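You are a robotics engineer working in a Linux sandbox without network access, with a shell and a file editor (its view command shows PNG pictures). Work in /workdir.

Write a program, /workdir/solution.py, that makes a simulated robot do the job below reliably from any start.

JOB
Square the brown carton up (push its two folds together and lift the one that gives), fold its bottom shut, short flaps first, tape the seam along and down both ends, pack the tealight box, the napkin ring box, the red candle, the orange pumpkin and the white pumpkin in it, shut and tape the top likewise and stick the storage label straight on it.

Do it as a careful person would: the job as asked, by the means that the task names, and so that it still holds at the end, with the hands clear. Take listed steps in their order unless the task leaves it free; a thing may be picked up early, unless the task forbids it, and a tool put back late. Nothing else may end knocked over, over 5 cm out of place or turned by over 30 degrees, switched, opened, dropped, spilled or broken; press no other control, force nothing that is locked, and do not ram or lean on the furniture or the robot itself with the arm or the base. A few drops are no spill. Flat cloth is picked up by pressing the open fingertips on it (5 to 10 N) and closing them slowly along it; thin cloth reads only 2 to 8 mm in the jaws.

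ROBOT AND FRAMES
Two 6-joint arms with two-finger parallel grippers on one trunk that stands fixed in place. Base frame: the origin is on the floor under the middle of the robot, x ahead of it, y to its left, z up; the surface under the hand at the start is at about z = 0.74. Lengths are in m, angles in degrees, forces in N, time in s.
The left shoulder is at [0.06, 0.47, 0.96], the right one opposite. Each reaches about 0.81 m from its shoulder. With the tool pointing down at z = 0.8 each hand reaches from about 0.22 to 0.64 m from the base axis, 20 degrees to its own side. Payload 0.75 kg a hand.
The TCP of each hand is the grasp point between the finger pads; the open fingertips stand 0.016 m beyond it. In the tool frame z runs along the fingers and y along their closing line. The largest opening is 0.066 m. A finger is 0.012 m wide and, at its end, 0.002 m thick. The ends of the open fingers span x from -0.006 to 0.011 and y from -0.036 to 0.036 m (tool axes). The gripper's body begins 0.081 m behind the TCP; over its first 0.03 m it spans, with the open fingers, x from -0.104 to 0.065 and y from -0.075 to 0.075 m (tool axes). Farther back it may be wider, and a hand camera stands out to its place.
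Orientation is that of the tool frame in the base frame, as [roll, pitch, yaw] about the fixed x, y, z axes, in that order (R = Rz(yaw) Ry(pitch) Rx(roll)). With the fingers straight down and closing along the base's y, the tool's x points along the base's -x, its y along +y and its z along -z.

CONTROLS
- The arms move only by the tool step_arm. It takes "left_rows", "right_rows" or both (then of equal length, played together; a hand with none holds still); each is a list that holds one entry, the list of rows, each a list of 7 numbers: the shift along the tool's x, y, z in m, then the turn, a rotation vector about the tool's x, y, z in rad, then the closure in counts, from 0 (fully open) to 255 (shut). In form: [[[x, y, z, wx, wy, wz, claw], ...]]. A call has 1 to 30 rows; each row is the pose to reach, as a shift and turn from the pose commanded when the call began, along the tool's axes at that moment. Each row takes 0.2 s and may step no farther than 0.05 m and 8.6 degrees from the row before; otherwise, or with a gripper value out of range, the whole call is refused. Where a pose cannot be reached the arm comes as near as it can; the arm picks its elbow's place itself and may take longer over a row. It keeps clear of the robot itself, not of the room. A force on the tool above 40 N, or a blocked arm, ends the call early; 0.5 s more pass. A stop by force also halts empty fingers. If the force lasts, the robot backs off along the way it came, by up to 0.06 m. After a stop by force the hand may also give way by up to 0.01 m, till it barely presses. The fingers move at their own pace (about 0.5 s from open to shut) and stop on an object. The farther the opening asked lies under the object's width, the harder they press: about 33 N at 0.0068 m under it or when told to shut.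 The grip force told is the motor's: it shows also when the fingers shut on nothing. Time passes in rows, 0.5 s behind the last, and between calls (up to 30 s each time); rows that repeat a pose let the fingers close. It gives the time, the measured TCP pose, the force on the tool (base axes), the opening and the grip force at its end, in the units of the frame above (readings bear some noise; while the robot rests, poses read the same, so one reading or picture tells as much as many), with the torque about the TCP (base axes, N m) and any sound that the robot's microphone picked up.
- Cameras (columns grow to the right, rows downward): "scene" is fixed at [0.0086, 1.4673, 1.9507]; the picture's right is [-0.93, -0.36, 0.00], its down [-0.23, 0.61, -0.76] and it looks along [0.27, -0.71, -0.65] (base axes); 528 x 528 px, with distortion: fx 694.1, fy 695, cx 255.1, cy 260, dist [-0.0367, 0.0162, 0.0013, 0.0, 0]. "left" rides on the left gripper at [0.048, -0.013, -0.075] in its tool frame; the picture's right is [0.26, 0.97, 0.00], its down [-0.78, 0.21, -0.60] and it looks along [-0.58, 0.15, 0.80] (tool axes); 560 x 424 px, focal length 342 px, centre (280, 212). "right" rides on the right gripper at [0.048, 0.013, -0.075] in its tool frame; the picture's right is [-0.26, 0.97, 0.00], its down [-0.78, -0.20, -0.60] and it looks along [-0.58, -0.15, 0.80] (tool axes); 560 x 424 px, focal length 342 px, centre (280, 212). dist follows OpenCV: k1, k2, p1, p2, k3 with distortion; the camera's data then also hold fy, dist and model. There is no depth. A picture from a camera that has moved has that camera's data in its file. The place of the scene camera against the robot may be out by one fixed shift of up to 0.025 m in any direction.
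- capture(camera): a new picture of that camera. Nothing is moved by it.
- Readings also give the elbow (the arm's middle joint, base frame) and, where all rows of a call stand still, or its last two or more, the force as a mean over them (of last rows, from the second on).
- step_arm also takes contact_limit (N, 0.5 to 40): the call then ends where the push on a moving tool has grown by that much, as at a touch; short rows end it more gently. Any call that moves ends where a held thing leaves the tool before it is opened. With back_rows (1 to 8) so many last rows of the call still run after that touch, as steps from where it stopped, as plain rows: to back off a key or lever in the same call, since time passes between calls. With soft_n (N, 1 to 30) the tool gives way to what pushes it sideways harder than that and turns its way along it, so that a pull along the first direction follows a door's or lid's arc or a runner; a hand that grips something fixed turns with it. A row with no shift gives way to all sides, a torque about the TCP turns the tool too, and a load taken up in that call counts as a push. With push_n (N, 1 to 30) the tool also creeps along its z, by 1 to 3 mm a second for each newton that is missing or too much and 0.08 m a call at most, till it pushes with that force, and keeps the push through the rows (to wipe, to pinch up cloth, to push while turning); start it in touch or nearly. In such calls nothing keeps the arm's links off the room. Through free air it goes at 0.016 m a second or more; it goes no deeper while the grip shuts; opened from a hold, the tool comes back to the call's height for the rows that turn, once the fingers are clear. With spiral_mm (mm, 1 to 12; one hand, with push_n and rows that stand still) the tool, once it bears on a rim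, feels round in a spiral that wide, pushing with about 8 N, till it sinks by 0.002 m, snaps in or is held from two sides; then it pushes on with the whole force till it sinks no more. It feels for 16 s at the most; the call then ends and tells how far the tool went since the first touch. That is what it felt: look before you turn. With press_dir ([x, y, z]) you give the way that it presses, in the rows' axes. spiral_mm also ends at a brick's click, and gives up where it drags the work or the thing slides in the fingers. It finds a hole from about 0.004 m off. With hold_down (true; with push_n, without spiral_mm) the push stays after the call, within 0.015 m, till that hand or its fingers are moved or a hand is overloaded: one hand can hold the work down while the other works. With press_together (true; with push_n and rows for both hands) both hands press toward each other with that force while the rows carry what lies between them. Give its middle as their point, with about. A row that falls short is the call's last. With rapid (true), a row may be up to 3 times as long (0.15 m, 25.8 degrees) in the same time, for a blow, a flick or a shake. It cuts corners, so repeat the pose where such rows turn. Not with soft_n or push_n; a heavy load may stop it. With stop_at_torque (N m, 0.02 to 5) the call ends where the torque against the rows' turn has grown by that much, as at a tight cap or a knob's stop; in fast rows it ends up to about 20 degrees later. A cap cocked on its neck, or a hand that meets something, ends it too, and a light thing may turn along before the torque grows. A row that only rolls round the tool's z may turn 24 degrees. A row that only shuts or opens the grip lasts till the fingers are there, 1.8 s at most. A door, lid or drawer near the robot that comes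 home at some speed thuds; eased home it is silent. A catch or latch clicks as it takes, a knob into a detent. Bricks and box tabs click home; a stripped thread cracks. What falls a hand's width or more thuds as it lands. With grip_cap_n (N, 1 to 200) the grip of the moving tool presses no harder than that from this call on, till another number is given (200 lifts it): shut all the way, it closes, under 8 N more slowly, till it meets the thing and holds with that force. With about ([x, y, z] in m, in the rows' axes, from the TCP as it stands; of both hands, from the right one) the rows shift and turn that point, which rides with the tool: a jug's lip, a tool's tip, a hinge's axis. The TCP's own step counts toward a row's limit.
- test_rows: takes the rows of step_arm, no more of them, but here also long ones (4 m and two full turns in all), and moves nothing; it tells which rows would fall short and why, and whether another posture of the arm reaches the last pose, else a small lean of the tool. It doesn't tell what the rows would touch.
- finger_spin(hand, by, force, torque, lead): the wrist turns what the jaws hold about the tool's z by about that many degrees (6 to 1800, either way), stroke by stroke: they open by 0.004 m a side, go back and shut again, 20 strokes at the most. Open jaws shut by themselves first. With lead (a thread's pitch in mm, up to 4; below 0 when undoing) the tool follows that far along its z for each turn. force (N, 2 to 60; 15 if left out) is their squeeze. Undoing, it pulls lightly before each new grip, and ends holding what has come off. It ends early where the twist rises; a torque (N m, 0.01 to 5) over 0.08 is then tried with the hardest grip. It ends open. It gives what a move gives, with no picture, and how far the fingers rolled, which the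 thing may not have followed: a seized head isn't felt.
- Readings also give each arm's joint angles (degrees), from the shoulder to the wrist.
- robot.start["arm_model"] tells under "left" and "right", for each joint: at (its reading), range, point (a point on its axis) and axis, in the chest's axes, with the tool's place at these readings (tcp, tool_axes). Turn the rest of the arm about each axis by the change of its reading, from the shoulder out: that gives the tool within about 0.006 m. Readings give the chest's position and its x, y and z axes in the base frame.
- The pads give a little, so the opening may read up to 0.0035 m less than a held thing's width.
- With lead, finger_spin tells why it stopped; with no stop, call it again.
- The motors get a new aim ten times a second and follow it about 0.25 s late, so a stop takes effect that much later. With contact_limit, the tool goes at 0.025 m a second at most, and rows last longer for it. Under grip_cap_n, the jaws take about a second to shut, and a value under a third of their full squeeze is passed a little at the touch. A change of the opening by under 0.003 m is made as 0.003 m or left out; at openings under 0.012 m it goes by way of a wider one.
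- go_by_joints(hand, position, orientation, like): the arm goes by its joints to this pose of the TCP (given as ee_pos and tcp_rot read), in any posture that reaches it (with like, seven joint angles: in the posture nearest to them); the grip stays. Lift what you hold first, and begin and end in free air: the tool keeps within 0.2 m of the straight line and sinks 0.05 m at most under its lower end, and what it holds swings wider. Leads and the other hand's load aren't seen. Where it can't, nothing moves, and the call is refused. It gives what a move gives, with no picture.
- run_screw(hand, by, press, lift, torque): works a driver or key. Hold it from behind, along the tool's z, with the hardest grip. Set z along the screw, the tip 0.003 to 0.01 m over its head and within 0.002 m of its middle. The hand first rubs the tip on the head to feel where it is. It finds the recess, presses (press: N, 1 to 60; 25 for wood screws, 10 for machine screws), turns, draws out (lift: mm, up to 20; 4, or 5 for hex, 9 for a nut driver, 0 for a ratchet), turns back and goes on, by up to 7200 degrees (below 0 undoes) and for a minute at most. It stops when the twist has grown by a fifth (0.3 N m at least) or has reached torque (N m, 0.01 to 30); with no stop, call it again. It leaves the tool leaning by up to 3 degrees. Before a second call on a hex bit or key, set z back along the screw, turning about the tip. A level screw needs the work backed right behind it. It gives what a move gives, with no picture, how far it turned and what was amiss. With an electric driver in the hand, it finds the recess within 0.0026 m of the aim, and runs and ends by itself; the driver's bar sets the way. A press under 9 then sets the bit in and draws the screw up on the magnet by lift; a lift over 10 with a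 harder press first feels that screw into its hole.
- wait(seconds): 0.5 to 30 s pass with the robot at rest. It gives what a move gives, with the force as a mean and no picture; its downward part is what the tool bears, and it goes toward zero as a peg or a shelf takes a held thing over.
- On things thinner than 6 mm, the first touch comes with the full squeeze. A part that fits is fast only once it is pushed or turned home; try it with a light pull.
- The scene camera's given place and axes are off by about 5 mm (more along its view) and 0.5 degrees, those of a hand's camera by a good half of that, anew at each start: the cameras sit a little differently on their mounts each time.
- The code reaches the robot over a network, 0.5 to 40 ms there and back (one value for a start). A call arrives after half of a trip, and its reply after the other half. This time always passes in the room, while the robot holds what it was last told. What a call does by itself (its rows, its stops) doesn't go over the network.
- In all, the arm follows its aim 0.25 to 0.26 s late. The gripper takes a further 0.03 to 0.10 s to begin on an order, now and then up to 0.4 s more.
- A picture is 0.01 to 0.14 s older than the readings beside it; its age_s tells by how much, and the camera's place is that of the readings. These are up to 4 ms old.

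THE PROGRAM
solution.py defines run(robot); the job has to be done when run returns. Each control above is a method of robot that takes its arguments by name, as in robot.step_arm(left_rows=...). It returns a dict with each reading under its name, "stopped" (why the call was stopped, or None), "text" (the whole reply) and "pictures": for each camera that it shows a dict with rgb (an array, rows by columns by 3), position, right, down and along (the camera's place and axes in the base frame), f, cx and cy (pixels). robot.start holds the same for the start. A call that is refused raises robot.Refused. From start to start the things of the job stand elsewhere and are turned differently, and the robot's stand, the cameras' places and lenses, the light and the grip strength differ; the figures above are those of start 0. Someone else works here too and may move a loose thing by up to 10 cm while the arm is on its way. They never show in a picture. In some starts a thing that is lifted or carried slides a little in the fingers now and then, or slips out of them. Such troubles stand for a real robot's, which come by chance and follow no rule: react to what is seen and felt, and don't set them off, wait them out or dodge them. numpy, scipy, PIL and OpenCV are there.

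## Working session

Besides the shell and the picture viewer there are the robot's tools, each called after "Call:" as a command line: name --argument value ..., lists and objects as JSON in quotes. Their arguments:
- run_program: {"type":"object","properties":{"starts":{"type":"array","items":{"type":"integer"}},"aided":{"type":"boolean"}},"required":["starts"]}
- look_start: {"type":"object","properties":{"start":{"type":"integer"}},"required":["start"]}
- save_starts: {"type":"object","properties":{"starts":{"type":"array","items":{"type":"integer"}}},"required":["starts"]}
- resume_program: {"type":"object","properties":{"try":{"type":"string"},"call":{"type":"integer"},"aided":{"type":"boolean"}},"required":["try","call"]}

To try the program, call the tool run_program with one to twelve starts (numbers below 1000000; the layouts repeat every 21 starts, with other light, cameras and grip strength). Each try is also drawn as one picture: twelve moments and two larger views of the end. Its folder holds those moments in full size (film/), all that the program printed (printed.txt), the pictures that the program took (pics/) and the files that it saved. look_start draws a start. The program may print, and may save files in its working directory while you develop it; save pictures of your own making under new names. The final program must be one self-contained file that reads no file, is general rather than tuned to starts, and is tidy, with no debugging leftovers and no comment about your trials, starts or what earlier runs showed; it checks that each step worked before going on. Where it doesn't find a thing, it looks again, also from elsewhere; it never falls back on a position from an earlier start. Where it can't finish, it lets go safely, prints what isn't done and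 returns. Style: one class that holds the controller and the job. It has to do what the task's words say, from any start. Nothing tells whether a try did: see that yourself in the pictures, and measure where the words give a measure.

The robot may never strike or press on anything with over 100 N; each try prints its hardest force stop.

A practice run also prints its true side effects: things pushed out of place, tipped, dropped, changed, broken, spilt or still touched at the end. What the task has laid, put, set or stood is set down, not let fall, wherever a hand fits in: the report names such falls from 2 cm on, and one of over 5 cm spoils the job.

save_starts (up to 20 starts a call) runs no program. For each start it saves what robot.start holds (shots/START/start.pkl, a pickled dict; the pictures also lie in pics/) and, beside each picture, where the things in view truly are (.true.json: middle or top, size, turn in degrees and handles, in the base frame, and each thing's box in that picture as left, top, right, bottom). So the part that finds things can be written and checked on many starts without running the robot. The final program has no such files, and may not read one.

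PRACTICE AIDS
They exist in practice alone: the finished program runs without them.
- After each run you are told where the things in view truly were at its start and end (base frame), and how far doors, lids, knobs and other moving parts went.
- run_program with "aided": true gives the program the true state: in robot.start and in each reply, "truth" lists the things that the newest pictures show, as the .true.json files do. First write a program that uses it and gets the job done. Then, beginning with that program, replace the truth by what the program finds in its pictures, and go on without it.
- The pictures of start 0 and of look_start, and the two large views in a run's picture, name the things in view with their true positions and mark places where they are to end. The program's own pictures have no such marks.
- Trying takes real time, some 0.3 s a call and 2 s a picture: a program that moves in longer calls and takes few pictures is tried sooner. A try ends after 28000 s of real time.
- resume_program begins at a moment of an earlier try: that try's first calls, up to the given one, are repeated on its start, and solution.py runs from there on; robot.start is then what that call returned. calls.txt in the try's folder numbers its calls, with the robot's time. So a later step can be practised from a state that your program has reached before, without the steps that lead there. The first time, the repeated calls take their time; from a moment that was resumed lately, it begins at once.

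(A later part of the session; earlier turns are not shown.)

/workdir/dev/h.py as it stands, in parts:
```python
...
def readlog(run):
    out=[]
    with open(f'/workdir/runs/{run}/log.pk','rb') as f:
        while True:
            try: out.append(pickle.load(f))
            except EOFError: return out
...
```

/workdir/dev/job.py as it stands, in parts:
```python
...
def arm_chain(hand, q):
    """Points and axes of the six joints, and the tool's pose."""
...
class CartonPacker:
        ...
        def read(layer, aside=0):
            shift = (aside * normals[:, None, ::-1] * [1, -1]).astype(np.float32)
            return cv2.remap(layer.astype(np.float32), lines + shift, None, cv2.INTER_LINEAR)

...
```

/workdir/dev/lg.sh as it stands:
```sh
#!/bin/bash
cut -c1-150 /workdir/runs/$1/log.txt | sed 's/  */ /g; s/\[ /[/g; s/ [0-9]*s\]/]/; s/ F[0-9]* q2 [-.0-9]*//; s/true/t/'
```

```bash
cd /workdir/dev; ./lg.sh 098_start4 | sed -n '/STEP seal$/,/TROUBLE 1/p' | grep -v "see tape\|plan \|work place\|gain" | cut -c1-110; echo; ./lg.sh 098_start4 | sed -n '/STEP seal2/,/MARK seal2/p' | grep -v "see tape\|plan \|work place\|gain" | cut -c1-110
```

```text
[196] STEP seal
[205] grasp tape gun 0.0221 21.2
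[206] [-52 -391 34] t [-48 -381 34] sw [2 0] w21.9 
[214] gun fit q0.51 [-2. 1. -1.] [1.8 0.9 -0.6]
[214] [34 -172 179] t [37 -171 180] sw [1 0] w21.9 
[220] carton q0.61 err [-1. -2. 0.] y0.0 skew -0.3 [53. 88. 54. 89.]
[220] bbf=51.5 fbf=53.1 lbf=87.7 lw=89.6 rbf=87.6 C(295 -105 881 y-54 t90)
[226] check ('left',) q0.52 [-1. 2. -1.]
[229] hold lw=89.6 C(294 -102 884 y-54 t90) |l e1,4,1 F-5.4,9.6,19 w65.1 |r e0,1,-2 F3.5,2.6,-1 w21.9
[234] 2.0 [1 -135 15] t [-7 -135 10] sw [-2 2] w21.9 
[235] 2.5 [1 -135 15] t [-7 -135 10] sw [-2 2] w21.9 
[236] 3.0 [2 -134 15] t [-7 -135 12] sw [-2 1] w21.9 rip
[239] 2.0 [1 -134 32] t [-8 -134 27] sw [-3 2] w21.9 rip
[242] 2.0 [1 -134 52] t [-8 -134 48] sw [-2 1] w21.9 
[243] 2.5 [2 -134 53] t [-5 -134 51] sw [-2 1] w21.9 
[244] 3.0 [1 -134 53] t [-7 -134 50] sw [-2 1] w21.9 rip
[248] set [1 -96 74] t [-7 -100 70] sw [-2 1] w21.9 
[266] rips [-100. -90. -69. -52. -28. -12.]
[271] hold btf=1.5 lw=89.6 C(294 -100 881 y-54 t90) |l e1,-1,2 F1.5,-2.2,12 w30.0 |r e2,2,-1 F3.7,3.6,1 w21.9
[291] 0.2 [4 103 70] t [-1 99 70] sw [-1 1] w21.9 
[292] 0.2 [4 111 70] t [1 107 70] sw [-1 1] w21.9 rip
[292] rips [-10. 11. 29. 50. 75. 93. 111.]
[296] 2.0 [-4 141 38] t [-7 139 27] sw [-1 -3] w22.7 rip
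[299] 2.0 [0 140 9] t [-5 139 -5] sw [-1 -3] w22.7 
[300] 2.5 [-1 140 9] t [-4 139 -6] sw [-1 -4] w22.7 
[301] 3.0 [0 136 10] t [-1 139 -11] sw [0 -6] w23.5 
[302] 3.5 [1 133 9] t [-1 139 -17] sw [0 -8] w24.0 
[305] off rw=89.6 C(294 -100 881 y-54 t90)
[306] tuck 93.9863 52.0576 63.9863 20 10.9599
[307] !! step_arm None ['heard: snap']
[308] [-198 -200 316] t [-188 -196 297] sw [-2 -7] w23.8 snap
[312] [-50 -388 -107] t [-57 -391 -126] sw [2 -6] w23.2 snap
[319] gun back (np.float64(0.005537502604629839), np.float64(0.9417808368604335))
[325] carton q0.50 err [-1. 1. -0.] y0.3 skew -0.2 [90. 90. 90. 90.]
[325] rw=89.6 C(294 -100 881 y-54 t90)
[331] tape . . . 68 69 71 71 72 72 71 72 71 69 71 70 . . .
[331] tape . . . 56 54 52 48 45 39 31 27 23 19 16 16 . . .
[331] tape . . . 50 49 51 54 57 59 63 62 65 65 67 68 81 80 1
[331] tape 45 54 45 1 -1 -1 2 3 4 8 11 14 16 21 26 . . .
[337] tape . . . 68 69 71 71 72 72 71 72 71 69 71 70 . . .
[337] tape . . . 56 54 52 48 45 39 31 27 23 19 16 16 . . .
[337] tape . . . 50 49 51 54 57 59 63 62 65 65 67 68 81 80 1
[337] tape 45 54 45 1 -1 -1 2 3 4 8 11 14 16 21 26 . . .
[337] tape . . . . . 47 50 52 56 57 60 61 63 58 56 82 77 0
[337] tape 48 40 42 50 51 43 40 36 . . . . . . . . . .
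[337] TROUBLE 1 seal the tape does not cover the seam and both ends @ seal:2293 check_tape:1938

[725] STEP seal2
[738] grasp tape gun 0.0221 21.3
[739] [-65 -397 119] t [-63 -388 119] sw [1 0] w21.9 ripsnap
[747] gun fit q0.56 [-3. -0. -3.] [2.2 -0.6 -0.8]
[747] [20 -180 266] t [27 -184 266] sw [2 1] w21.9 ripsnap
[753] carton q0.66 err [-1. -2. -1.] y0.4 skew -0.0 [53. 88. 55. 88.]
[753] btf=53.0 ftf=52.5 ltf=87.7 lw=89.6 rtf=87.7 C(432 13 797 y-53 t90)
[760] check ('left',) q0.64 [1. -1. -1.]
[766] hold btf=90.2 ftf=90.3 ltf=90.0 lw=89.6 rtf=90.0 C(432 14 797 y-53 t90) |l e2,0,0 F-3.2,5.7,17 w65.3 |r 
[772] 2.0 [0 -134 17] t [-5 -135 10] sw [-2 1] w21.9 
[773] 2.5 [1 -134 17] t [-5 -135 10] sw [-2 2] w21.9 
[774] 3.0 [1 -133 17] t [-4 -135 10] sw [-2 2] w21.9 
[775] 3.5 [1 -133 17] t [-4 -135 10] sw [-2 2] w21.9 rip
[778] 2.0 [0 -134 31] t [-5 -136 24] sw [-2 2] w21.9 
[779] 2.5 [1 -134 31] t [-5 -136 24] sw [-2 2] w21.9 
[780] 3.0 [1 -134 31] t [-4 -135 23] sw [-2 2] w21.9 
[781] 3.5 [1 -134 31] t [-5 -136 24] sw [-2 2] w21.9 rip
[784] 2.0 [1 -135 53] t [-5 -135 46] sw [-2 2] w21.9 
[785] 2.5 [0 -135 53] t [-5 -135 46] sw [-2 2] w21.9 
[786] 3.0 [1 -135 53] t [-5 -135 46] sw [-2 2] w21.9 
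[787] 3.5 [1 -135 53] t [-5 -135 45] sw [-2 2] w21.9 rip
[794] set [2 -100 74] t [-5 -107 70] sw [-3 2] w21.9 rip
[810] rips [-100. -100. -89. -70. -48. -27. -10.]
[815] hold btf=90.3 ftf=90.3 ltf=90.0 lw=89.6 rtf=90.0 C(431 15 797 y-53 t90) |l e2,-2,2 F2.1,-2.6,15 w30.5 |r
[835] 0.6 [0 105 70] t [-3 100 70] sw [-2 1] w21.9 
[836] 0.5 [-1 110 70] t [-4 104 70] sw [-2 1] w21.9 rip
[836] rips [-10. 9. 32. 50. 74. 92. 110.]
[840] 2.0 [-7 136 37] t [-7 138 33] sw [0 0] w21.9 rip
[843] 2.0 [-3 132 10] t [-6 137 1] sw [-1 -3] w22.7 
[844] 2.5 [-4 128 9] t [-6 138 -6] sw [0 -5] w23.2 
[847] off btf=90.2 ftf=90.3 ltf=90.0 lw=89.6 rtf=90.0 C(431 15 797 y-53 t90)
[848] tuck 89.9613 56.563 34.2636 64 11.0197
[849] !! step_arm None ['heard: snap']
[850] [-311 -369 242] t [-305 -383 238] sw [2 -3] w22.7 snap
[854] [-68 -399 -21] t [-63 -391 -29] sw [3 -2] w22.1 snap
[861] gun back (np.float64(0.0053326050155181335), np.float64(1.1624567640564838))
[867] carton q0.51 err [-1. -1. -1.] y0.5 skew 0.8 [89. 90. 87. 90.]
[867] btf=90.2 ftf=90.3 ltf=90.0 rtf=90.0 rw=89.6 C(431 15 797 y-53 t90)
[873] tape . . . 68 68 71 71 71 72 72 73 71 72 71 70 . . .
[873] tape . . . 55 52 47 46 45 37 30 26 21 19 15 16 . . .
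[873] tape . . . 49 50 54 55 56 58 61 61 65 66 67 67 75 75 4
[873] tape 51 47 60 3 2 1 4 7 12 14 17 21 22 26 26 . . .
[879] tape . . . 68 68 71 71 71 72 72 73 71 72 71 70 . . .
[879] tape . . . 55 52 47 46 45 37 30 26 21 19 15 16 . . .
[879] tape . . . 49 50 54 55 56 58 61 61 65 66 67 67 75 75 4
[879] tape 51 47 60 3 2 1 4 7 12 14 17 21 22 26 26 . . .
[879] tape . . . 51 52 53 56 58 62 65 67 69 72 70 72 83 81 4
[879] tape 47 39 42 50 47 41 38 38 37 . . . . . . . . .
[879] TROUBLE 2 seal2 the tape does not cover the seam and both ends @ seal:2293 check_tape:1938
[881] MARK trouble2
[892] carton q0.49 err [-1. -1. -2.] y0.4 skew 0.5 [89. 90. 87. 90.]
[892] btf=90.2 ftf=90.3 ltf=90.0 rtf=90.0 rw=89.6 C(431 15 797 y-53 t90)
[906] grasp tape gun 0.0221 21.3
[907] [-67 -406 122] t [-66 -399 119] sw [0 0] w21.9 snap
[915] gun fit q0.57 [-4. -1. -4.] [1.4 -0.6 -0.8]
[915] [21 -182 270] t [24 -187 267] sw [1 1] w21.9 snap
[921] carton q0.48 err [-1. -1. -1.] y0.1 skew 0.1 [89. 90. 87. 90.]
[921] btf=90.2 ftf=90.3 ltf=90.0 lw=89.6 C(431 15 797 y-53 t90)
[927] check ('left',) q0.36 [-1. 2. -0.]
[930] hold btf=90.2 ftf=90.3 ltf=90.0 lw=89.6 C(431 15 797 y-53 t90) |l e-3,3,-1 F-0.8,1.8,10 w65.6 |r e0,-2,-
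[935] set [1 -100 72] t [2 -105 70] sw [0 1] w21.9 
[951] rips [-100. -89. -69. -51. -29. -10.]
[957] hold btf=90.3 ftf=90.3 ltf=90.0 lw=89.6 C(431 16 797 y-53 t90) |l e1,0,2 F1.8,-2.7,14 w30.5 |r e1,2,-1 F
[977] 0.2 [3 104 70] t [8 100 70] sw [1 1] w21.9 
[978] 0.3 [3 110 70] t [8 107 70] sw [1 1] w21.9 rip
[978] rips [-10. 6. 27. 48. 66. 86. 110.]
[984] 2.0 [-1 136 4] t [6 137 1] sw [1 0] w21.9 
[985] 2.5 [0 132 3] t [8 137 -8] sw [2 -3] w22.7 
[986] 3.0 [1 124 3] t [6 138 -16] sw [2 -7] w23.2 
[989] off btf=90.2 ftf=90.3 ltf=90.0 lw=89.6 C(431 16 797 y-53 t90)
[990] tuck 90.1757 57.4862 34.3861 64 11.0198
[991] !! step_arm None ['heard: snap']
[992] [-308 -375 241] t [-298 -381 232] sw [0 -5] w22.7 snap
[997] [-67 -400 -22] t [-76 -397 -35] sw [0 -6] w22.7 snap
[999] !! step_arm stopped in row 2 (right hand): the force on the tool passed its limit at 40 N (the readings 
[1001] TROUBLE 3 seal2 a move fell short: stopped in row 2 (right hand): the force on the tool passed its limi
[1003] MARK trouble3
[1013] gun back (np.float64(0.003021678938790601), np.float64(0.3770908847275891))
[1019] carton q0.50 err [-1. -1. -1.] y0.3 skew 1.0 [87. 90. 87. 90.]
[1019] btf=90.2 ftf=90.3 ltf=90.0 rtf=90.0 rw=89.6 C(431 16 797 y-53 t90)
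[1025] tape . . . 68 68 71 72 73 73 71 72 71 71 72 69 . . .
[1025] tape . . . 54 49 48 49 43 38 29 26 20 19 17 15 . . .
[1025] tape . . . 49 49 52 54 56 58 60 62 64 66 66 69 76 73 5
[1025] tape 48 39 46 3 3 3 5 10 12 14 19 22 23 26 28 . . .
[1031] tape . . . 68 68 71 72 73 73 71 72 71 71 72 69 . . .
[1031] tape . . . 54 49 48 49 43 38 29 26 20 19 17 15 . . .
[1031] tape . . . 49 49 52 54 56 58 60 62 64 66 66 69 76 73 5
[1031] tape 48 39 46 3 3 3 5 10 12 14 19 22 23 26 28 . . .
[1031] tape . . . 49 49 53 56 58 62 63 66 70 68 71 72 80 79 3
[1031] tape 51 51 41 51 45 44 39 39 39 . . . . . . . . .
[1032] MARK seal2
```

```bash
cd /workdir/dev; cat > x_t.py <<'E'
from h import *
import re,glob
for d in sorted(glob.glob('../runs/098_start*')):
    run=d.split('/')[-1]
    L={r['right'][0]:r['right'] for r in readlog(run)}
    for m in re.finditer(r'\[(\d+) \d+s\] plan right lay (\[\d+, .*)',open(d+'/log.txt').read()):
        n=int(m[1]); ks=[k for k in range(n,n+9) if k in L]
        rel=[k for k in ks if L[k][8]>.026][:1]
        if not rel: rel=[n+9]
        print(run[4:],m[2],' | '.join('%d z%.0f/%.0f F%s'%(k,arm_chain('right',L[k][3])[2][2,3]*1e3,arm_chain('right',L[k][4])[2][2,3]*1e3,L[k][6].round().astype(int)) for k in range(rel[0]-2,rel[0]+2) if k in L))
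E
python x_t.py;  ./lg.sh 098_start6 | sed -n '/STEP seal2/,$p' | grep -v "see tape\|work place\|gain\|] tape  *\. \. \. [67]\|\[[-0-9]* -13\|rips\|btf" | cut -c1-110
```

```text
start0 [68, 0, 3] 1 403 z820/819 F[ 7 -2 -8] | 404 z792/793 F[-6 -2 -3] | 405 z792/793 F[-4 -2  0] | 406 z794/793 F[ 7  2 -2]
start0 [68, 0, 5] 1 819 z820/821 F[-5  1  0] | 820 z794/793 F[-5 -3 -2] | 821 z795/793 F[-5 -2  2] | 822 z794/793 F[ 6  3 -3]
start1 [68, 0, 7] 29 315 z818/818 F[-4  2 -1] | 316 z794/795 F[ 7  1 -8] | 317 z796/795 F[ 5  0 -3] | 318 z794/795 F[ 3  0 -3]
start1 [68, 0, 5] 29 703 z812/812 F[-4  1 -1] | 704 z794/794 F[ 6  2 -8] | 705 z796/794 F[ 3  1 -3] | 706 z794/794 F[ 5  2 -3]
start16 [68, 0, 11] 4 367 z816/817 F[  3   0 -11] | 368 z795/794 F[-4 -3 -2] | 369 z796/794 F[-3 -2  1] | 370 z794/794 F[ 5  4 -3]
start18 [68, 0, 5] 50 306 z822/823 F[-4  3 -1] | 307 z798/797 F[-4  0 -3] | 308 z798/797 F[-4  0  0] | 309 z797/797 F[ 6 -2 -4]
start18 [68, 0, 5] 50 549 z827/826 F[-2  0 -2] | 550 z827/826 F[-1  1 -1] | 551 z827/827 F[ 1 -1 -2]
start2 [68, 0, 3] 26 322 z821/820 F[ 3 -3 -5] | 323 z794/794 F[ 7  0 -7] | 324 z797/794 F[ 3  0 -2] | 325 z793/794 F[ 6  0 -4]
start3 [68, 0, 7] 50 309 z818/819 F[ 1 -2 -5] | 310 z798/798 F[ 4  0 -7] | 311 z800/798 F[ 4  0 -1] | 312 z797/798 F[ 5  0 -3]
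start3 [68, 0, 7] 50 725 z817/818 F[ 4 -1 -9] | 726 z795/796 F[ 3  1 -7] | 727 z798/796 F[ 3  0 -2] | 728 z796/796 F[ 4  0 -4]
start4 [68, -15, 5] 21 312 z812/813 F[-4  0 -1] | 313 z792/791 F[-6 -1 -1] | 314 z792/791 F[-4 -2  2] | 315 z791/791 F[ 5  1 -3]
start4 [68, -15, 5] 21 446 z813/814 F[ 1 -1 -3] | 447 z791/790 F[-4 -2  0] | 448 z790/790 F[-4 -1  1] | 449 z790/790 F[ 4  1 -3]
start4 [68, -15, 5] 21 854 z815/815 F[-1  0 -1] | 855 z794/792 F[-2  0 -1] | 856 z793/792 F[-2  0  2] | 857 z792/792 F[ 5  2 -2]
start4 [68, -15, 5] 21 997 z816/816 F[ 0  0 -2] | 998 z794/793 F[-6 -1  1] | 999 z794/793 F[1 0 1] | 1000 z794/793 F[1 0 2]
start5 [68, 0, 0] 27 321 z810/809 F[-4  2 -3] | 322 z784/785 F[ 5 -1 -8] | 323 z787/785 F[ 2 -1 -3] | 324 z784/785 F[ 4  0 -3]
start6 [68, 0, 3] 28 294 z822/822 F[-4  1 -1] | 295 z795/794 F[-2  0  0] | 296 z793/794 F[-4 -1  0] | 297 z794/794 F[ 5  1 -1]
start6 [68, 0, 5] 28 717 z823/822 F[-3  2 -1] | 718 z797/794 F[-1  0  0] | 719 z796/794 F[ 0 -1  1] | 720 z795/794 F[ 4  0 -2]
start6 [68, 0, 3] 28 865 z822/823 F[ 5 -2 -9] | 866 z794/794 F[-4 -1  0] | 867 z794/794 F[0 0 0] | 868 z795/794 F[-2  0 -2]
[600] STEP seal2
[603] plan right take [60, 0, 3] 19
[610] grasp tape gun 0.022 22.1
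[610] plan right lift [68, 0, 3] 34
[619] gun fit q0.55 [-3. -1. -2.] [1.7 0.2 -0.6]
[625] carton q0.61 err [1. -2. -0.] y-0.1 skew 2.4 [54. 89. 55. 89.]
[625] plan right up [45] 34
[625] plan right roll [80, 15, 15] 18
[627] plan left straddle [30] 50
[629] check ('left',) q0.57 [2. -2. -2.]
[656] set [0 -100 72] t [0 -105 69] sw [0 1] w21.8 rip
[673] plan left bear [0.06, 0.05, 30, 50] 21
[698] 0.4 [-1 105 69] t [2 100 69] sw [1 0] w21.8 
[699] 0.4 [-1 110 70] t [3 107 69] sw [1 0] w21.8 rip
[703] 2.0 [-5 137 41] t [3 137 39] sw [2 -1] w22.0 rip
[706] 2.0 [-4 137 8] t [3 138 5] sw [2 -1] w22.1 
[707] 2.5 [-3 133 7] t [3 137 -2] sw [2 -4] w22.7 
[708] 3.0 [-1 129 8] t [3 137 -7] sw [2 -6] w23.2 
[712] tuck 87.9456 56.7179 33.1118 64 11.0188
[713] !! step_arm None ['heard: snap']
[714] [-330 -364 258] t [-326 -373 248] sw [1 -6] w23.0 snap
[714] plan right lay [68, 0, 5] 28
[717] [-77 -419 -22] t [-82 -428 -12] sw [-5 1] w21.8 snap
[724] gun back (np.float64(0.008128548254669016), np.float64(0.1404480604330144))
[730] carton q0.49 err [-0. -1. -1.] y0.2 skew 2.2 [90. 90. 86. 90.]
[736] tape . . . 58 58 52 48 45 36 27 21 16 13 9 9 . . .
[736] tape . . . . . 55 59 60 60 63 65 68 68 69 73 77 3 8
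[736] tape 35 31 42 -1 -3 -3 0 2 8 12 15 16 20 23 27 . . .
[742] tape . . . 58 58 52 48 45 36 27 21 16 13 9 9 . . .
[742] tape . . . . . 55 59 60 60 63 65 68 68 69 73 77 3 8
[742] tape 35 31 42 -1 -3 -3 0 2 8 12 15 16 20 23 27 . . .
[742] tape . . . . . 54 57 63 61 66 67 68 67 69 71 79 -2 0
[742] tape 33 31 47 52 46 41 38 37 33 28 25 25 25 24 28 . . .
[742] TROUBLE 1 seal2 the tape does not cover the seam and both ends @ seal:2293 check_tape:1938
[744] MARK trouble1
[755] carton q0.47 err [1. -1. -1.] y-0.1 skew 2.5 [90. 90. 86. 90.]
[758] plan right take [60, 0, 3] 19
[770] grasp tape gun 0.022 22.2
[770] plan right lift [68, 0, 3] 37
[771] [-86 -420 121] t [-86 -410 119] sw [2 0] w21.8 snap
[779] gun fit q0.55 [-5. -1. -4.] [1.5 -0. -0.4]
[779] [3 -186 268] t [6 -189 267] sw [2 0] w21.8 snap
[791] carton q0.46 err [1. -2. -1.] y0.0 skew 2.2 [90. 90. 86. 90.]
[791] plan right up [45] 33
[791] plan right roll [80, 15, 15] 15
[793] plan left straddle [30] 50
[795] check ('left',) q0.37 [-1. 2. -0.]
[804] set [3 -102 72] t [7 -106 70] sw [1 0] w21.8 rip
[821] plan left bear [0.06, 0.05, 30, 50] 21
[845] 0.5 [1 103 70] t [5 101 70] sw [1 0] w21.8 
[846] 0.6 [1 112 70] t [2 109 69] sw [0 0] w21.8 rip
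[850] 2.0 [-4 136 40] t [5 137 34] sw [2 -1] w22.0 rip
[853] 2.0 [-3 133 7] t [5 137 -1] sw [3 -2] w22.3 
[854] 2.5 [-1 130 7] t [6 137 -7] sw [3 -5] w22.9 
[855] 3.0 [1 124 8] t [5 138 -12] sw [2 -8] w23.2 
[859] tuck 88.0705 55.7706 58.0705 64 10.994
[860] !! step_arm None ['heard: snap']
[861] [-253 -262 259] t [-236 -272 241] sw [3 -8] w23.2 snap
[861] plan right lay [68, 0, 3] 28
[865] [-78 -419 -21] t [-85 -417 -43] sw [3 -8] w23.0 snap
[867] !! step_arm stopped in row 2 (right hand): the force on the tool passed its limit at 40 N (the readings 
[869] TROUBLE 2 seal2 a move fell short: stopped in row 2 (right hand): the force on the tool passed its limit
[871] MARK trouble2
[881] gun back (np.float64(0.0027925684908416764), np.float64(1.3879583763112038))
[887] carton q0.49 err [0. -1. -0.] y0.2 skew 2.5 [88. 90. 89. 90.]
[893] tape . . . 58 56 52 51 43 39 29 23 17 12 12 11 . . .
[893] tape . . . . . 60 61 65 65 66 64 70 70 70 70 82 74 10
[893] tape 37 36 37 -1 -3 -2 -1 3 5 11 15 16 22 20 24 . . .
[899] tape . . . 58 56 52 51 43 39 29 23 17 12 12 11 . . .
[899] tape . . . . . 60 61 65 65 66 64 70 70 70 70 82 74 10
[899] tape 37 36 37 -1 -3 -2 -1 3 5 11 15 16 22 20 24 . . .
[899] tape . . . . . 56 55 60 64 63 65 70 70 68 70 74 72 0
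[899] tape 48 34 47 53 48 43 38 35 36 . . . . . . . . .
[900] MARK seal2
[900] STEP lay_label
[906] carton q0.46 err [1. -2. -2.] y-0.2 skew 2.5 [88. 90. 89. 90.]
[909] see label m0.90 q0.92 [-0. -2. 1.] y-0
[909] plan right peel [0, 40] 5
[914] see label m0.00 q0.82 [-3. 1. 1.] y0
[920] grasp label 0.0056 22.1
[921] TROUBLE 3 lay_label the fingers miss the label @ lay_label:2240 fetch_label:2190 grasp:1248
[923] MARK trouble3
[941] carton q0.47 err [1. -2. -1.] y-0.3 skew 2.5 [88. 90. 89. 90.]
[944] see label m0.88 q0.89 [-1. -2. 0.] y0
[944] plan right peel [0, 40] 5
[946] see label m0.00 q0.82 [-3. 0. 0.] y0
[950] grasp label 0.007 22.0
[951] TROUBLE 4 lay_label the fingers miss the label @ lay_label:2240 fetch_label:2190 grasp:1248
[953] MARK trouble4
[965] carton q0.47 err [0. -2. -1.] y0.1 skew 2.5 [88. 90. 89. 90.]
[968] see label m0.89 q0.90 [-2. -2. 4.] y0
[968] plan right peel [0, 40] 14
[971] see label m0.00 q0.73 [-7. 4. 4.] y-2
[976] grasp label 0.0067 21.6
[977] TROUBLE 5 lay_label the fingers miss the label @ lay_label:2240 fetch_label:2190 grasp:1248
[979] MARK trouble5
[991] carton q0.48 err [1. -1. -0.] y-0.0 skew 2.5 [88. 90. 89. 90.]
[994] see label m0.90 q0.87 [-2. -2. 3.] y0
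[994] plan right peel [0, 45] 17
[997] see label m0.00 q0.75 [-6. 2. 3.] y-1
[1002] grasp label 0.0002 22.3
[1003] plan right lay [-0.044] 41
[1008] label white 0.83 q0.70 [4. 3. -0.] tilt 35 y0 fit [3. 3. -0.] [0. 0. -0.5]
[1008] plan left sweep [35] 50
[1010] check ('left',) q0.66 [1. -1. -1.]
[1013] label laid q0.00 [9. -44. 14.] tilt 1 y0
[1018] label left q0.00 [2. -44. 0.] tilt 0 y0
[1020] MARK lay_label
[1020] STEP smooth_label
[1021] plan left sweep [35] 50
[1025] check ('left',) q0.64 [1. 0. -1.]
[1040] label white 0.89 q0.89 [4. -44. 0.] tilt 0 y0 fit [3. -44. 0.] [0. 0. 0.1]
[1041] MARK smooth_label
[1041] STEP rest
[1044] MARK rest
```

```bash
cd /workdir/dev; for d in ../runs/09[58]_start*; do echo -n "$(basename $d): "; grep -h "see label\|peel\|grasp label\|label white\|label left\|label laid" $d/log.txt | tail -8 | sed 's/^\[[0-9]* [0-9]*s\] //; s/see label m[.0-9]* //; s/plan right//; s/label //; s/ fit.*//; s/white [.0-9]* //; s/q[.0-9]* //; s/\. / /g; s/  */ /g' | tr '\n' ';'; echo; done; ./lg.sh 098_start4 | sed -n '/STEP lay_label/,/TROUBLE 5/p' | cut -c1-130;  ./lg.sh 098_start0 | sed -n '/STEP lay_label/,/MARK lay_label/p' | cut -c1-130
```

```text
095_start10: left behind [130 -17 31.] tilt 0 y-1;[12 14 -1.] y8; peel [15, 50] -11;[ 7 27 -1.] y0; peel [30, 45] 3;[ 6 28 -1.] y0;grasp 0.0 23.1;left behind [129 -17 30.] tilt 0 y-1;
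095_start11: [11 10 -0.] y35;[ 3 1 -0.] y-1; peel [0, 40] 5;[ 2 -0 -0.] y-0;grasp 0.0001 30.4;left behind [-2 -4 -2.] tilt 49 y-1;laid [ 8 -41 14.] tilt 2 y-0;left [ 2 -42 1.] tilt 0 y-0;
095_start12: left behind [129 -19 24.] tilt 0 y-0;[22 19 -0.] y1; peel [30, 35] 4;[17 14 -0.] y0;grasp 0.0 26.9;left behind [129 -26 -3.] tilt 0 y-2;laid [-492 -28 -39.] tilt 0 y-27;left [-492 -28 -39.] tilt 0 y-27;
095_start13: [-11 -9 1.] y0;[-2 3 1.] y0; peel [0, 40] 5;[-1 3 1.] y0;grasp 0.002 33.2;left behind [ 2 -4 2.] tilt 51 y-1;laid [ 5 -41 12.] tilt 0 y-0;left [ -0 -42 -1.] tilt 0 y-0;
095_start15: [ 1 -10 -0.] y41;[ 9 -2 0.] y-0; peel [0, 50] 3;[12 -3 0.] y0;grasp 0.0002 33.0;left behind [-5 2 -8.] tilt 59 y0;laid [ 16 -37 15.] tilt 2 y1;left [ 9 -37 2.] tilt 0 y1;
095_start17: grasp 0.0071 21.1;[-0 4 4.] y1; peel [-15, 40] 17;[-5 7 4.] y-0;grasp 0.0007 21.1;left behind [ 3 -8 0.] tilt 51 y-1;laid [ 3 -43 14.] tilt 0 y-1;left [ -3 -43 1.] tilt 0 y-1;
095_start18: [ 1 1 -0.] y1;
095_start19: grasp 0.0159 29.9;[-5 -3 1.] y-0; peel [0, 40] 5;[-7 1 1.] y-1;grasp 0.0001 30.1;left behind [-0 2 3.] tilt 51 y0;laid [ 8 -50 15.] tilt 0 y0;left [ 3 -50 2.] tilt 0 y0;
095_start20: [ 1 -10 -1.] y-16;[-6 -0 0.] y1; peel [0, 40] 5;[-9 1 0.] y-1;grasp 0.0002 33.0;left behind [ 2 -1 6.] tilt 51 y-1;laid [ 1 -50 16.] tilt 1 y-0;left [ -5 -51 3.] tilt 0 y-0;
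095_start7: [-3 -4 0.] y28;[-3 -3 0.] y-1; peel [0, 35] 4;[-2 0 0.] y-1;grasp 0.0001 33.2;left behind [-2 6 -0.] tilt 47 y1;laid [ 9 -42 14.] tilt 0 y-1;left [ 2 -42 0.] tilt 0 y-1;
095_start9: grasp 0.0053 33.2;[ 0 1 -0.] y3; peel [0, 40] 3;[ 2 0 -0.] y-1;grasp 0.0001 33.4;left behind [-2 -1 2.] tilt 51 y-2;laid [ 6 -46 16.] tilt 0 y-0;left [ 0 -46 4.] tilt 0 y-0;
098_start0: [ 6 -3 0.] y-0;[ 8 -3 2.] y-0; peel [0, 40] 6;[ 6 -1 2.] y-0;grasp 0.0 31.5;[5 5 0.] tilt 35 y-2;laid [ 13 -39 15.] tilt 2 y0;[ 9 -40 1.] tilt 0 y0;
098_start1: [-4 -4 2.] y-0; peel [0, 40] 6;[-6 -3 2.] y-0;grasp 0.003 27.9;[ 2 -0 -2.] tilt 35 y-1;laid [ 10 -46 14.] tilt 0 y0;left [ 5 -46 2.] tilt 0 y0;[ 7 -46 1.] tilt 0 y0;
098_start16: [-3 -5 -0.] y-0;
098_start18: [1 0 1.] y1;
098_start2: [ 9 10 3.] y0;
098_start3: [-0 -1 3.] y-0; peel [0, 35] 9;[-4 -2 3.] y-0;grasp 0.0 33.1;[-0 1 -0.] tilt 35 y0;laid [ 6 -42 14.] tilt 2 y-1;left [ 0 -43 -0.] tilt 0 y0;[ 2 -43 -0.] tilt 0 y0;
098_start4: [ 0 1 -0.] y-0;[-0 -0 1.] y0; peel [30, 35] 6;[-0 -0 1.] y-0;grasp 0.0014 20.9;[ 4 -5 -2.] tilt 35 y-2;
098_start5: [2 5 1.] y-0;
098_start6: [-2 -2 3.] y0; peel [0, 45] 17;[-6 2 3.] y-1;grasp 0.0002 22.3;[ 4 3 -0.] tilt 35 y0;laid [ 9 -44 14.] tilt 1 y0;left [ 2 -44 0.] tilt 0 y0;[ 4 -44 0.] tilt 0 y0;
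098_start8: [-3 0 3.] y-0;
[1032] STEP lay_label
[1038] carton q0.47 err [-1. -2. -2.] y-0.1 skew 1.0 [87. 90. 87. 90.]
[1038] btf=90.2 ftf=90.3 ltf=90.0 rtf=90.0 rw=89.6 C(431 16 797 y-53 t90)
[1038] work place 0.37 -0.045 35.0 0.0014 f
[1038] gain folding 0.0013
[1041] see label m0.79 q0.90 [-0. -0. 1.] y0
[1041] plan right peel [30, 35] 6
[1046] see label m0.00 q0.87 [-0. -0. 1.] y-0
[1054] grasp label 0.0014 20.9
[1055] plan right lay [0.044] 39
[1060] label white 0.82 q0.77 [4. -5. -2.] tilt 35 y-2 fit [3. -4. 1.] [0.1 -0.2 -3.3]
[1060] plan left sweep [35] 50
[1062] check ('left',) q0.51 [-19. -12. -2.]
[1062] TROUBLE 4 lay_label the carton is not where it was @ lay_label:2247 ready_to_dab:2224 check_carton:1313
[1064] MARK trouble4
[1077] carton q0.49 err [-1. -1. -2.] y0.2 skew 1.0 [87. 90. 87. 90.]
[1077] btf=90.2 ftf=90.3 ltf=90.0 lw=89.6 C(431 16 797 y-53 t90)
[1077] TROUBLE 5 lay_label the right hand has no reach for its lay @ lay_label:2241 begin:837 plan:102 plan:831
[839] STEP lay_label
[845] carton q0.48 err [7. -4. -1.] y-0.4 skew 1.0 [88. 90. 86. 90.]
[845] btf=90.2 ftf=90.3 ltf=90.0 rtf=90.0 rw=89.8 C(446 26 797 y-52 t90)
[845] work place 0.39 -0.04 36.0 0.0018 f
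[845] gain folding 0.0048
[848] see label m0.88 q0.91 [8. -3. 2.] y-0
[848] plan right peel [0, 40] 6
[852] see label m0.00 q0.79 [6. -1. 2.] y-0
[856] grasp label 0.0 31.5
[857] plan right lay [-0.044] 41
[862] label white 0.83 q0.64 [5. 5. 0.] tilt 35 y-2 fit [-1. 0. 0.] [0. -0.1 -2. ]
[862] plan left sweep [35] 50
[864] check ('left',) q0.57 [0. 0. 1.]
[867] label laid q0.00 [13. -39. 15.] tilt 2 y0
[870] TROUBLE 4 lay_label the right hand cannot reach [0.502 -0.107 0.935] @ lay_label:2254 move:606 track:590 posture:512
[872] MARK trouble4
[880] MARK lay_label
```

```bash
cd /workdir/dev
./lg.sh 098_start0 | sed -n '/STEP square_up/,/MARK square_up/p' | cut -c1-140; ./lg.sh 098_start0 | sed -n '/STEP pack_teal/,/MARK pack_teal/p' | cut -c1-110 | grep -v "\] in \|rw=\|lw="
```

```text
[40] STEP square_up
[46] carton q0.55 err [9. -2. -2.] y0.0 skew -87.9 [0. 0. 0. 0.]
[46] lw=2.0 C(428 234 742 y-93 t0)
[53] check ('left', 'right') q0.57 [-0. -2. -1.]
[70] level {'left': np.float64(0.007362513773571888), 'right': np.float64(0.0036695108335568216)}
[70] felt rw=2.0 C(428 236 746 y-92 t2) |l e1,0,4 F-2.5,1.1,2 w65.9 |r e4,5,10 F-1.2,-1.4,9 w23.7
[73] pinch 2.7 rw=2.0 C(428 236 742 y-92 t0) |l e2,-2,3 F-0.7,4.0,3 w65.9 |r e0,3,3 F1.0,-2.3,-8 w24.8
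[74] pinch 2.7 rw=2.0 C(428 237 742 y-92 t0) |l e2,1,3 F-1.3,5.0,4 w65.9 |r e2,1,3 F0.7,-3.3,-4 w25.2
[75] bend -0 rw=2.0 C(429 237 747 y-92 t3) |l e2,1,3 F-1.8,5.2,5 w65.9 |r e2,1,-1 F1.0,-2.6,-10 w25.0
[76] bend 0 rw=2.0 C(429 237 748 y-92 t3) |l e2,1,3 F-1.6,9.2,5 w65.9 |r e2,1,0 F1.5,-5.8,-12 w25.4
[77] bend 0 rw=2.0 C(429 237 748 y-92 t3) |l e2,1,3 F-1.9,13.0,6 w65.7 |r e3,1,0 F2.7,-5.7,-16 w26.0
[78] bend -0 rw=2.0 C(429 237 750 y-92 t4) |l e2,0,3 F-1.6,12.8,6 w65.7 |r e4,0,-3 F4.0,-4.3,-28 w26.5
[79] bend -3 rw=2.0 C(430 237 757 y-92 t7) |l e2,1,3 F-1.6,10.2,7 w65.7 |r e5,-3,-2 F3.0,-5.8,-32 w26.9
[80] bend -11 rw=2.1 C(432 239 765 y-91 t11) |l e3,1,3 F-0.2,7.0,9 w65.5 |r e12,-11,2 F3.6,-4.3,-28 w26.5
[81] bend -24 rw=2.1 C(437 244 774 y-89 t16) |l e4,6,3 F0.3,6.1,10 w65.9 |r e22,-20,3 F4.5,-3.4,-25 w26.5
[81] TROUBLE 1 square_up the carton's fold does not give @ square_up:1441 bend:1415
[83] MARK trouble1
[102] carton q0.54 err [8. -2. -2.] y-0.1 skew -88.0 [0. 0. 0. 0.]
[102] lw=2.0 C(437 250 742 y-90 t0)
[106] check ('left', 'right') q0.58 [-0. -1. -0.]
[118] level {'left': np.float64(0.007186693812666789), 'right': np.float64(0.004224217600131697)}
[118] felt lw=2.0 C(437 250 746 y-90 t2) |l e1,1,2 F-2.7,0.8,-3 w65.9 |r e0,1,6 F-1.2,-1.3,2 w23.9
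[121] pinch 1.7 lw=2.0 C(437 252 742 y-90 t0) |l e1,-1,0 F-0.8,4.1,4 w65.9 |r e1,2,2 F0.1,-3.8,-1 w25.0
[122] pinch 1.8 lw=2.0 C(437 252 742 y-90 t0) |l e1,1,0 F-1.4,4.7,4 w65.9 |r e1,1,2 F-0.1,-4.2,-1 w25.2
[123] bend -0 lw=2.0 C(437 252 748 y-90 t2) |l e1,1,0 F-1.5,4.8,5 w65.9 |r e-1,1,-2 F2.3,-1.0,-14 w25.0
[124] bend 1 lw=7.7 C(437 252 743 y-90 t0) |l e1,1,0 F-1.5,8.8,5 w65.9 |r e-1,1,-2 F2.4,-4.8,-12 w25.6
[125] bend 1 lw=9.0 C(437 252 742 y-90 t0) |l e1,1,0 F-1.8,12.6,5 w65.9 |r e-1,2,-1 F2.5,-4.6,-14 w25.6
[126] bend 1 lw=12.6 C(437 252 742 y-90 t0) |l e1,1,0 F-1.8,12.5,5 w65.9 |r e0,2,-2 F2.6,-4.4,-22 w25.8
[127] bend 2 lw=21.0 C(438 251 742 y-89 t0) |l e1,1,0 F-2.2,9.9,3 w65.9 |r e2,2,2 F4.0,-3.3,-19 w25.8
[128] bend 3 lw=32.9 C(437 251 742 y-90 t0) |l e1,1,0 F-2.4,6.9,1 w65.9 |r e0,5,6 F3.8,-1.3,-11 w25.2
[129] bend 2 lw=44.2 C(437 250 743 y-90 t0) |l e1,1,0 F-2.4,4.9,-0 w65.7 |r e0,4,3 F2.9,-0.3,-8 w24.8
[130] bend 7 lw=79.3 C(433 110 777 y-90 t17) |l e-2,-1,-1 F0.2,2.7,-0 w65.9 |r e-4,6,3 F0.6,-0.6,-6 w24.4
[131] bend 8 lw=113.0 C(434 72 768 y-89 t12) |l e-4,-4,0 F-0.3,0.8,-1 w65.9 |r e-6,5,1 F2.1,1.7,-4 w24.1
[132] pressed lw=112.4 C(433 72 767 y-89 t12) |l e-4,-4,-1 F-0.0,0.6,-1 w65.9 |r e-4,2,-2 F0.2,0.8,7 w23.5
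[133] left off lw=104.3 C(434 62 742 y-90 t0) |l e0,-1,-1 F1.4,-1.3,0 w65.9 |r e-4,1,-4 F0.5,1.2,5 w23.5
[135] lead 110 lw=117.2 C(434 62 742 y-90 t0) |l e1,0,0 F1.7,-1.0,-0 w65.9 |r e-4,0,-4 F1.0,1.3,10 w23.3
[135] TROUBLE 2 square_up the right hand cannot reach [0.467 0.062 0.897] @ square_up:1450 lead:1418 move:606 track:590 posture:512
[137] MARK trouble2
[155] carton q0.52 err [9. -74. 35.] y0.4 skew -26.7 [0. 0. 0. 0.]
[155] lw=63.0 C(437 65 742 y-89 t0)
[162] check ('left', 'right') q0.55 [-0. -1. -1.]
[170] level {'left': np.float64(0.008240264517332063), 'right': 0.003}
[170] felt rw=63.0 C(437 65 742 y-89 t0) |l e0,0,5 F-3.4,2.6,-5 w64.5 |r e0,0,-1 F1.1,1.0,-2 w23.5
[173] pinch 2.3 rw=65.6 C(438 63 742 y-89 t0) |l e0,0,0 F-1.2,5.0,-0 w65.7 |r e-1,6,2 F0.6,-2.5,-2 w23.9
[174] pinch 4.4 rw=67.6 C(438 63 743 y-89 t1) |l e0,2,0 F-0.8,5.3,9 w65.9 |r e-2,9,4 F0.5,-1.8,-3 w23.7
[175] bend 3 rw=80.0 C(439 2 778 y-90 t18) |l e1,1,-1 F0.7,2.7,-5 w65.9 |r e-2,6,5 F0.1,-1.1,-4 w23.7
[176] bend 8 rw=114.7 C(435 -17 769 y-89 t12) |l e-4,-4,0 F-1.7,2.0,-4 w65.9 |r e-4,5,0 F0.3,-0.4,-1 w23.7
[177] pressed rw=114.7 C(435 -17 768 y-89 t12) |l e-5,-4,-1 F-0.1,0.4,-2 w65.9 |r e-4,4,-2 F-0.5,0.4,8 w22.9
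[178] left off rw=106.7 C(436 -30 742 y-89 t0) |l e0,0,-1 F0.1,-0.2,-0 w65.9 |r e-3,2,-4 F-0.2,0.4,6 w23.1
[180] lead 110 rw=119.7 C(436 -30 742 y-89 t0) |l e0,0,-1 F4.1,-2.9,-0 w65.9 |r e-3,0,-6 F-2.0,-2.4,11 w23.1
[181] lead 129 rw=135.0 C(436 -22 742 y-90 t0) |l e0,0,-1 F4.1,-2.9,-0 w65.9 |r e1,-4,-5 F-1.2,-2.6,4 w23.5
[183] lead 97 rw=106.2 C(436 -22 742 y-90 t0) |l e0,0,-1 F4.0,-2.9,-0 w65.9 |r e-1,0,0 F-0.2,0.1,-1 w23.3
[184] lead 88 rw=100.8 C(436 -22 742 y-90 t0) |l e0,0,-1 F4.0,-2.9,-0 w65.9 |r e-1,2,2 F-0.7,-0.4,5 w23.3
[198] carton q0.56 err [8. -3. -1.] y0.1 skew 2.1 [0. 0. 0. 0.]
[198] lw=92.3 C(436 -22 742 y-90 t0)
[199] MARK square_up
[477] STEP pack_tealight
[477] work place 0.39 -0.025 36.0 0.0025 p
[477] gain packing 0.0034
[481] see tealight box m0.85 q0.85 [9. -4. -4.] y-0
[481] TROUBLE 3 pack_tealight the left hand has no reach for its take @ pack:2148 take_item:2077 come_to:1229 
[483] MARK trouble3
[491] carton q0.66 err [8. -3. 2.] y0.2 skew 0.1 [3. -0. 0. 0.]
[491] see tealight box m0.00 q0.07 [-370. -318. 0.] y31
[491] see tealight box m0.00 q0.09 [-391. -220. 7.] y-18
[491] work place 0.39 -0.025 36.0 0.0025 p
[491] gain packing 0.0034
[495] see tealight box m0.85 q0.89 [8. -3. -4.] y-0
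[495] plan left shift [(30, 90, 0)] 50
[495] plan left shift [(30, 90, 0), array([0.585 , 0.26 , 0.7544]), 0.048] 50
[497] see tealight box m0.00 q0.74 [9. -5. -4.] y-0
[500] grasp tealight box 0.0412 8.7
[508] see tealight box m0.85 q0.85 [7. -3. -3.] y0
[508] plan left take [0, 90] 50
[510] see tealight box m0.00 q0.89 [8. -3. -3.] y0
[512] grasp tealight box 0.0412 8.7
[513] plan left lower [0, -1, 0.048, -6] 2
[515] check ('right',) q0.69 [1. 0. -1.]
[526] carton q0.60 err [8. -3. 2.] y-0.1 skew 0.1 [2. 2. -0. 1.]
[526] see tealight box m0.53 q0.53 [6. -4. 1.] y2
[527] MARK pack_tealight
```

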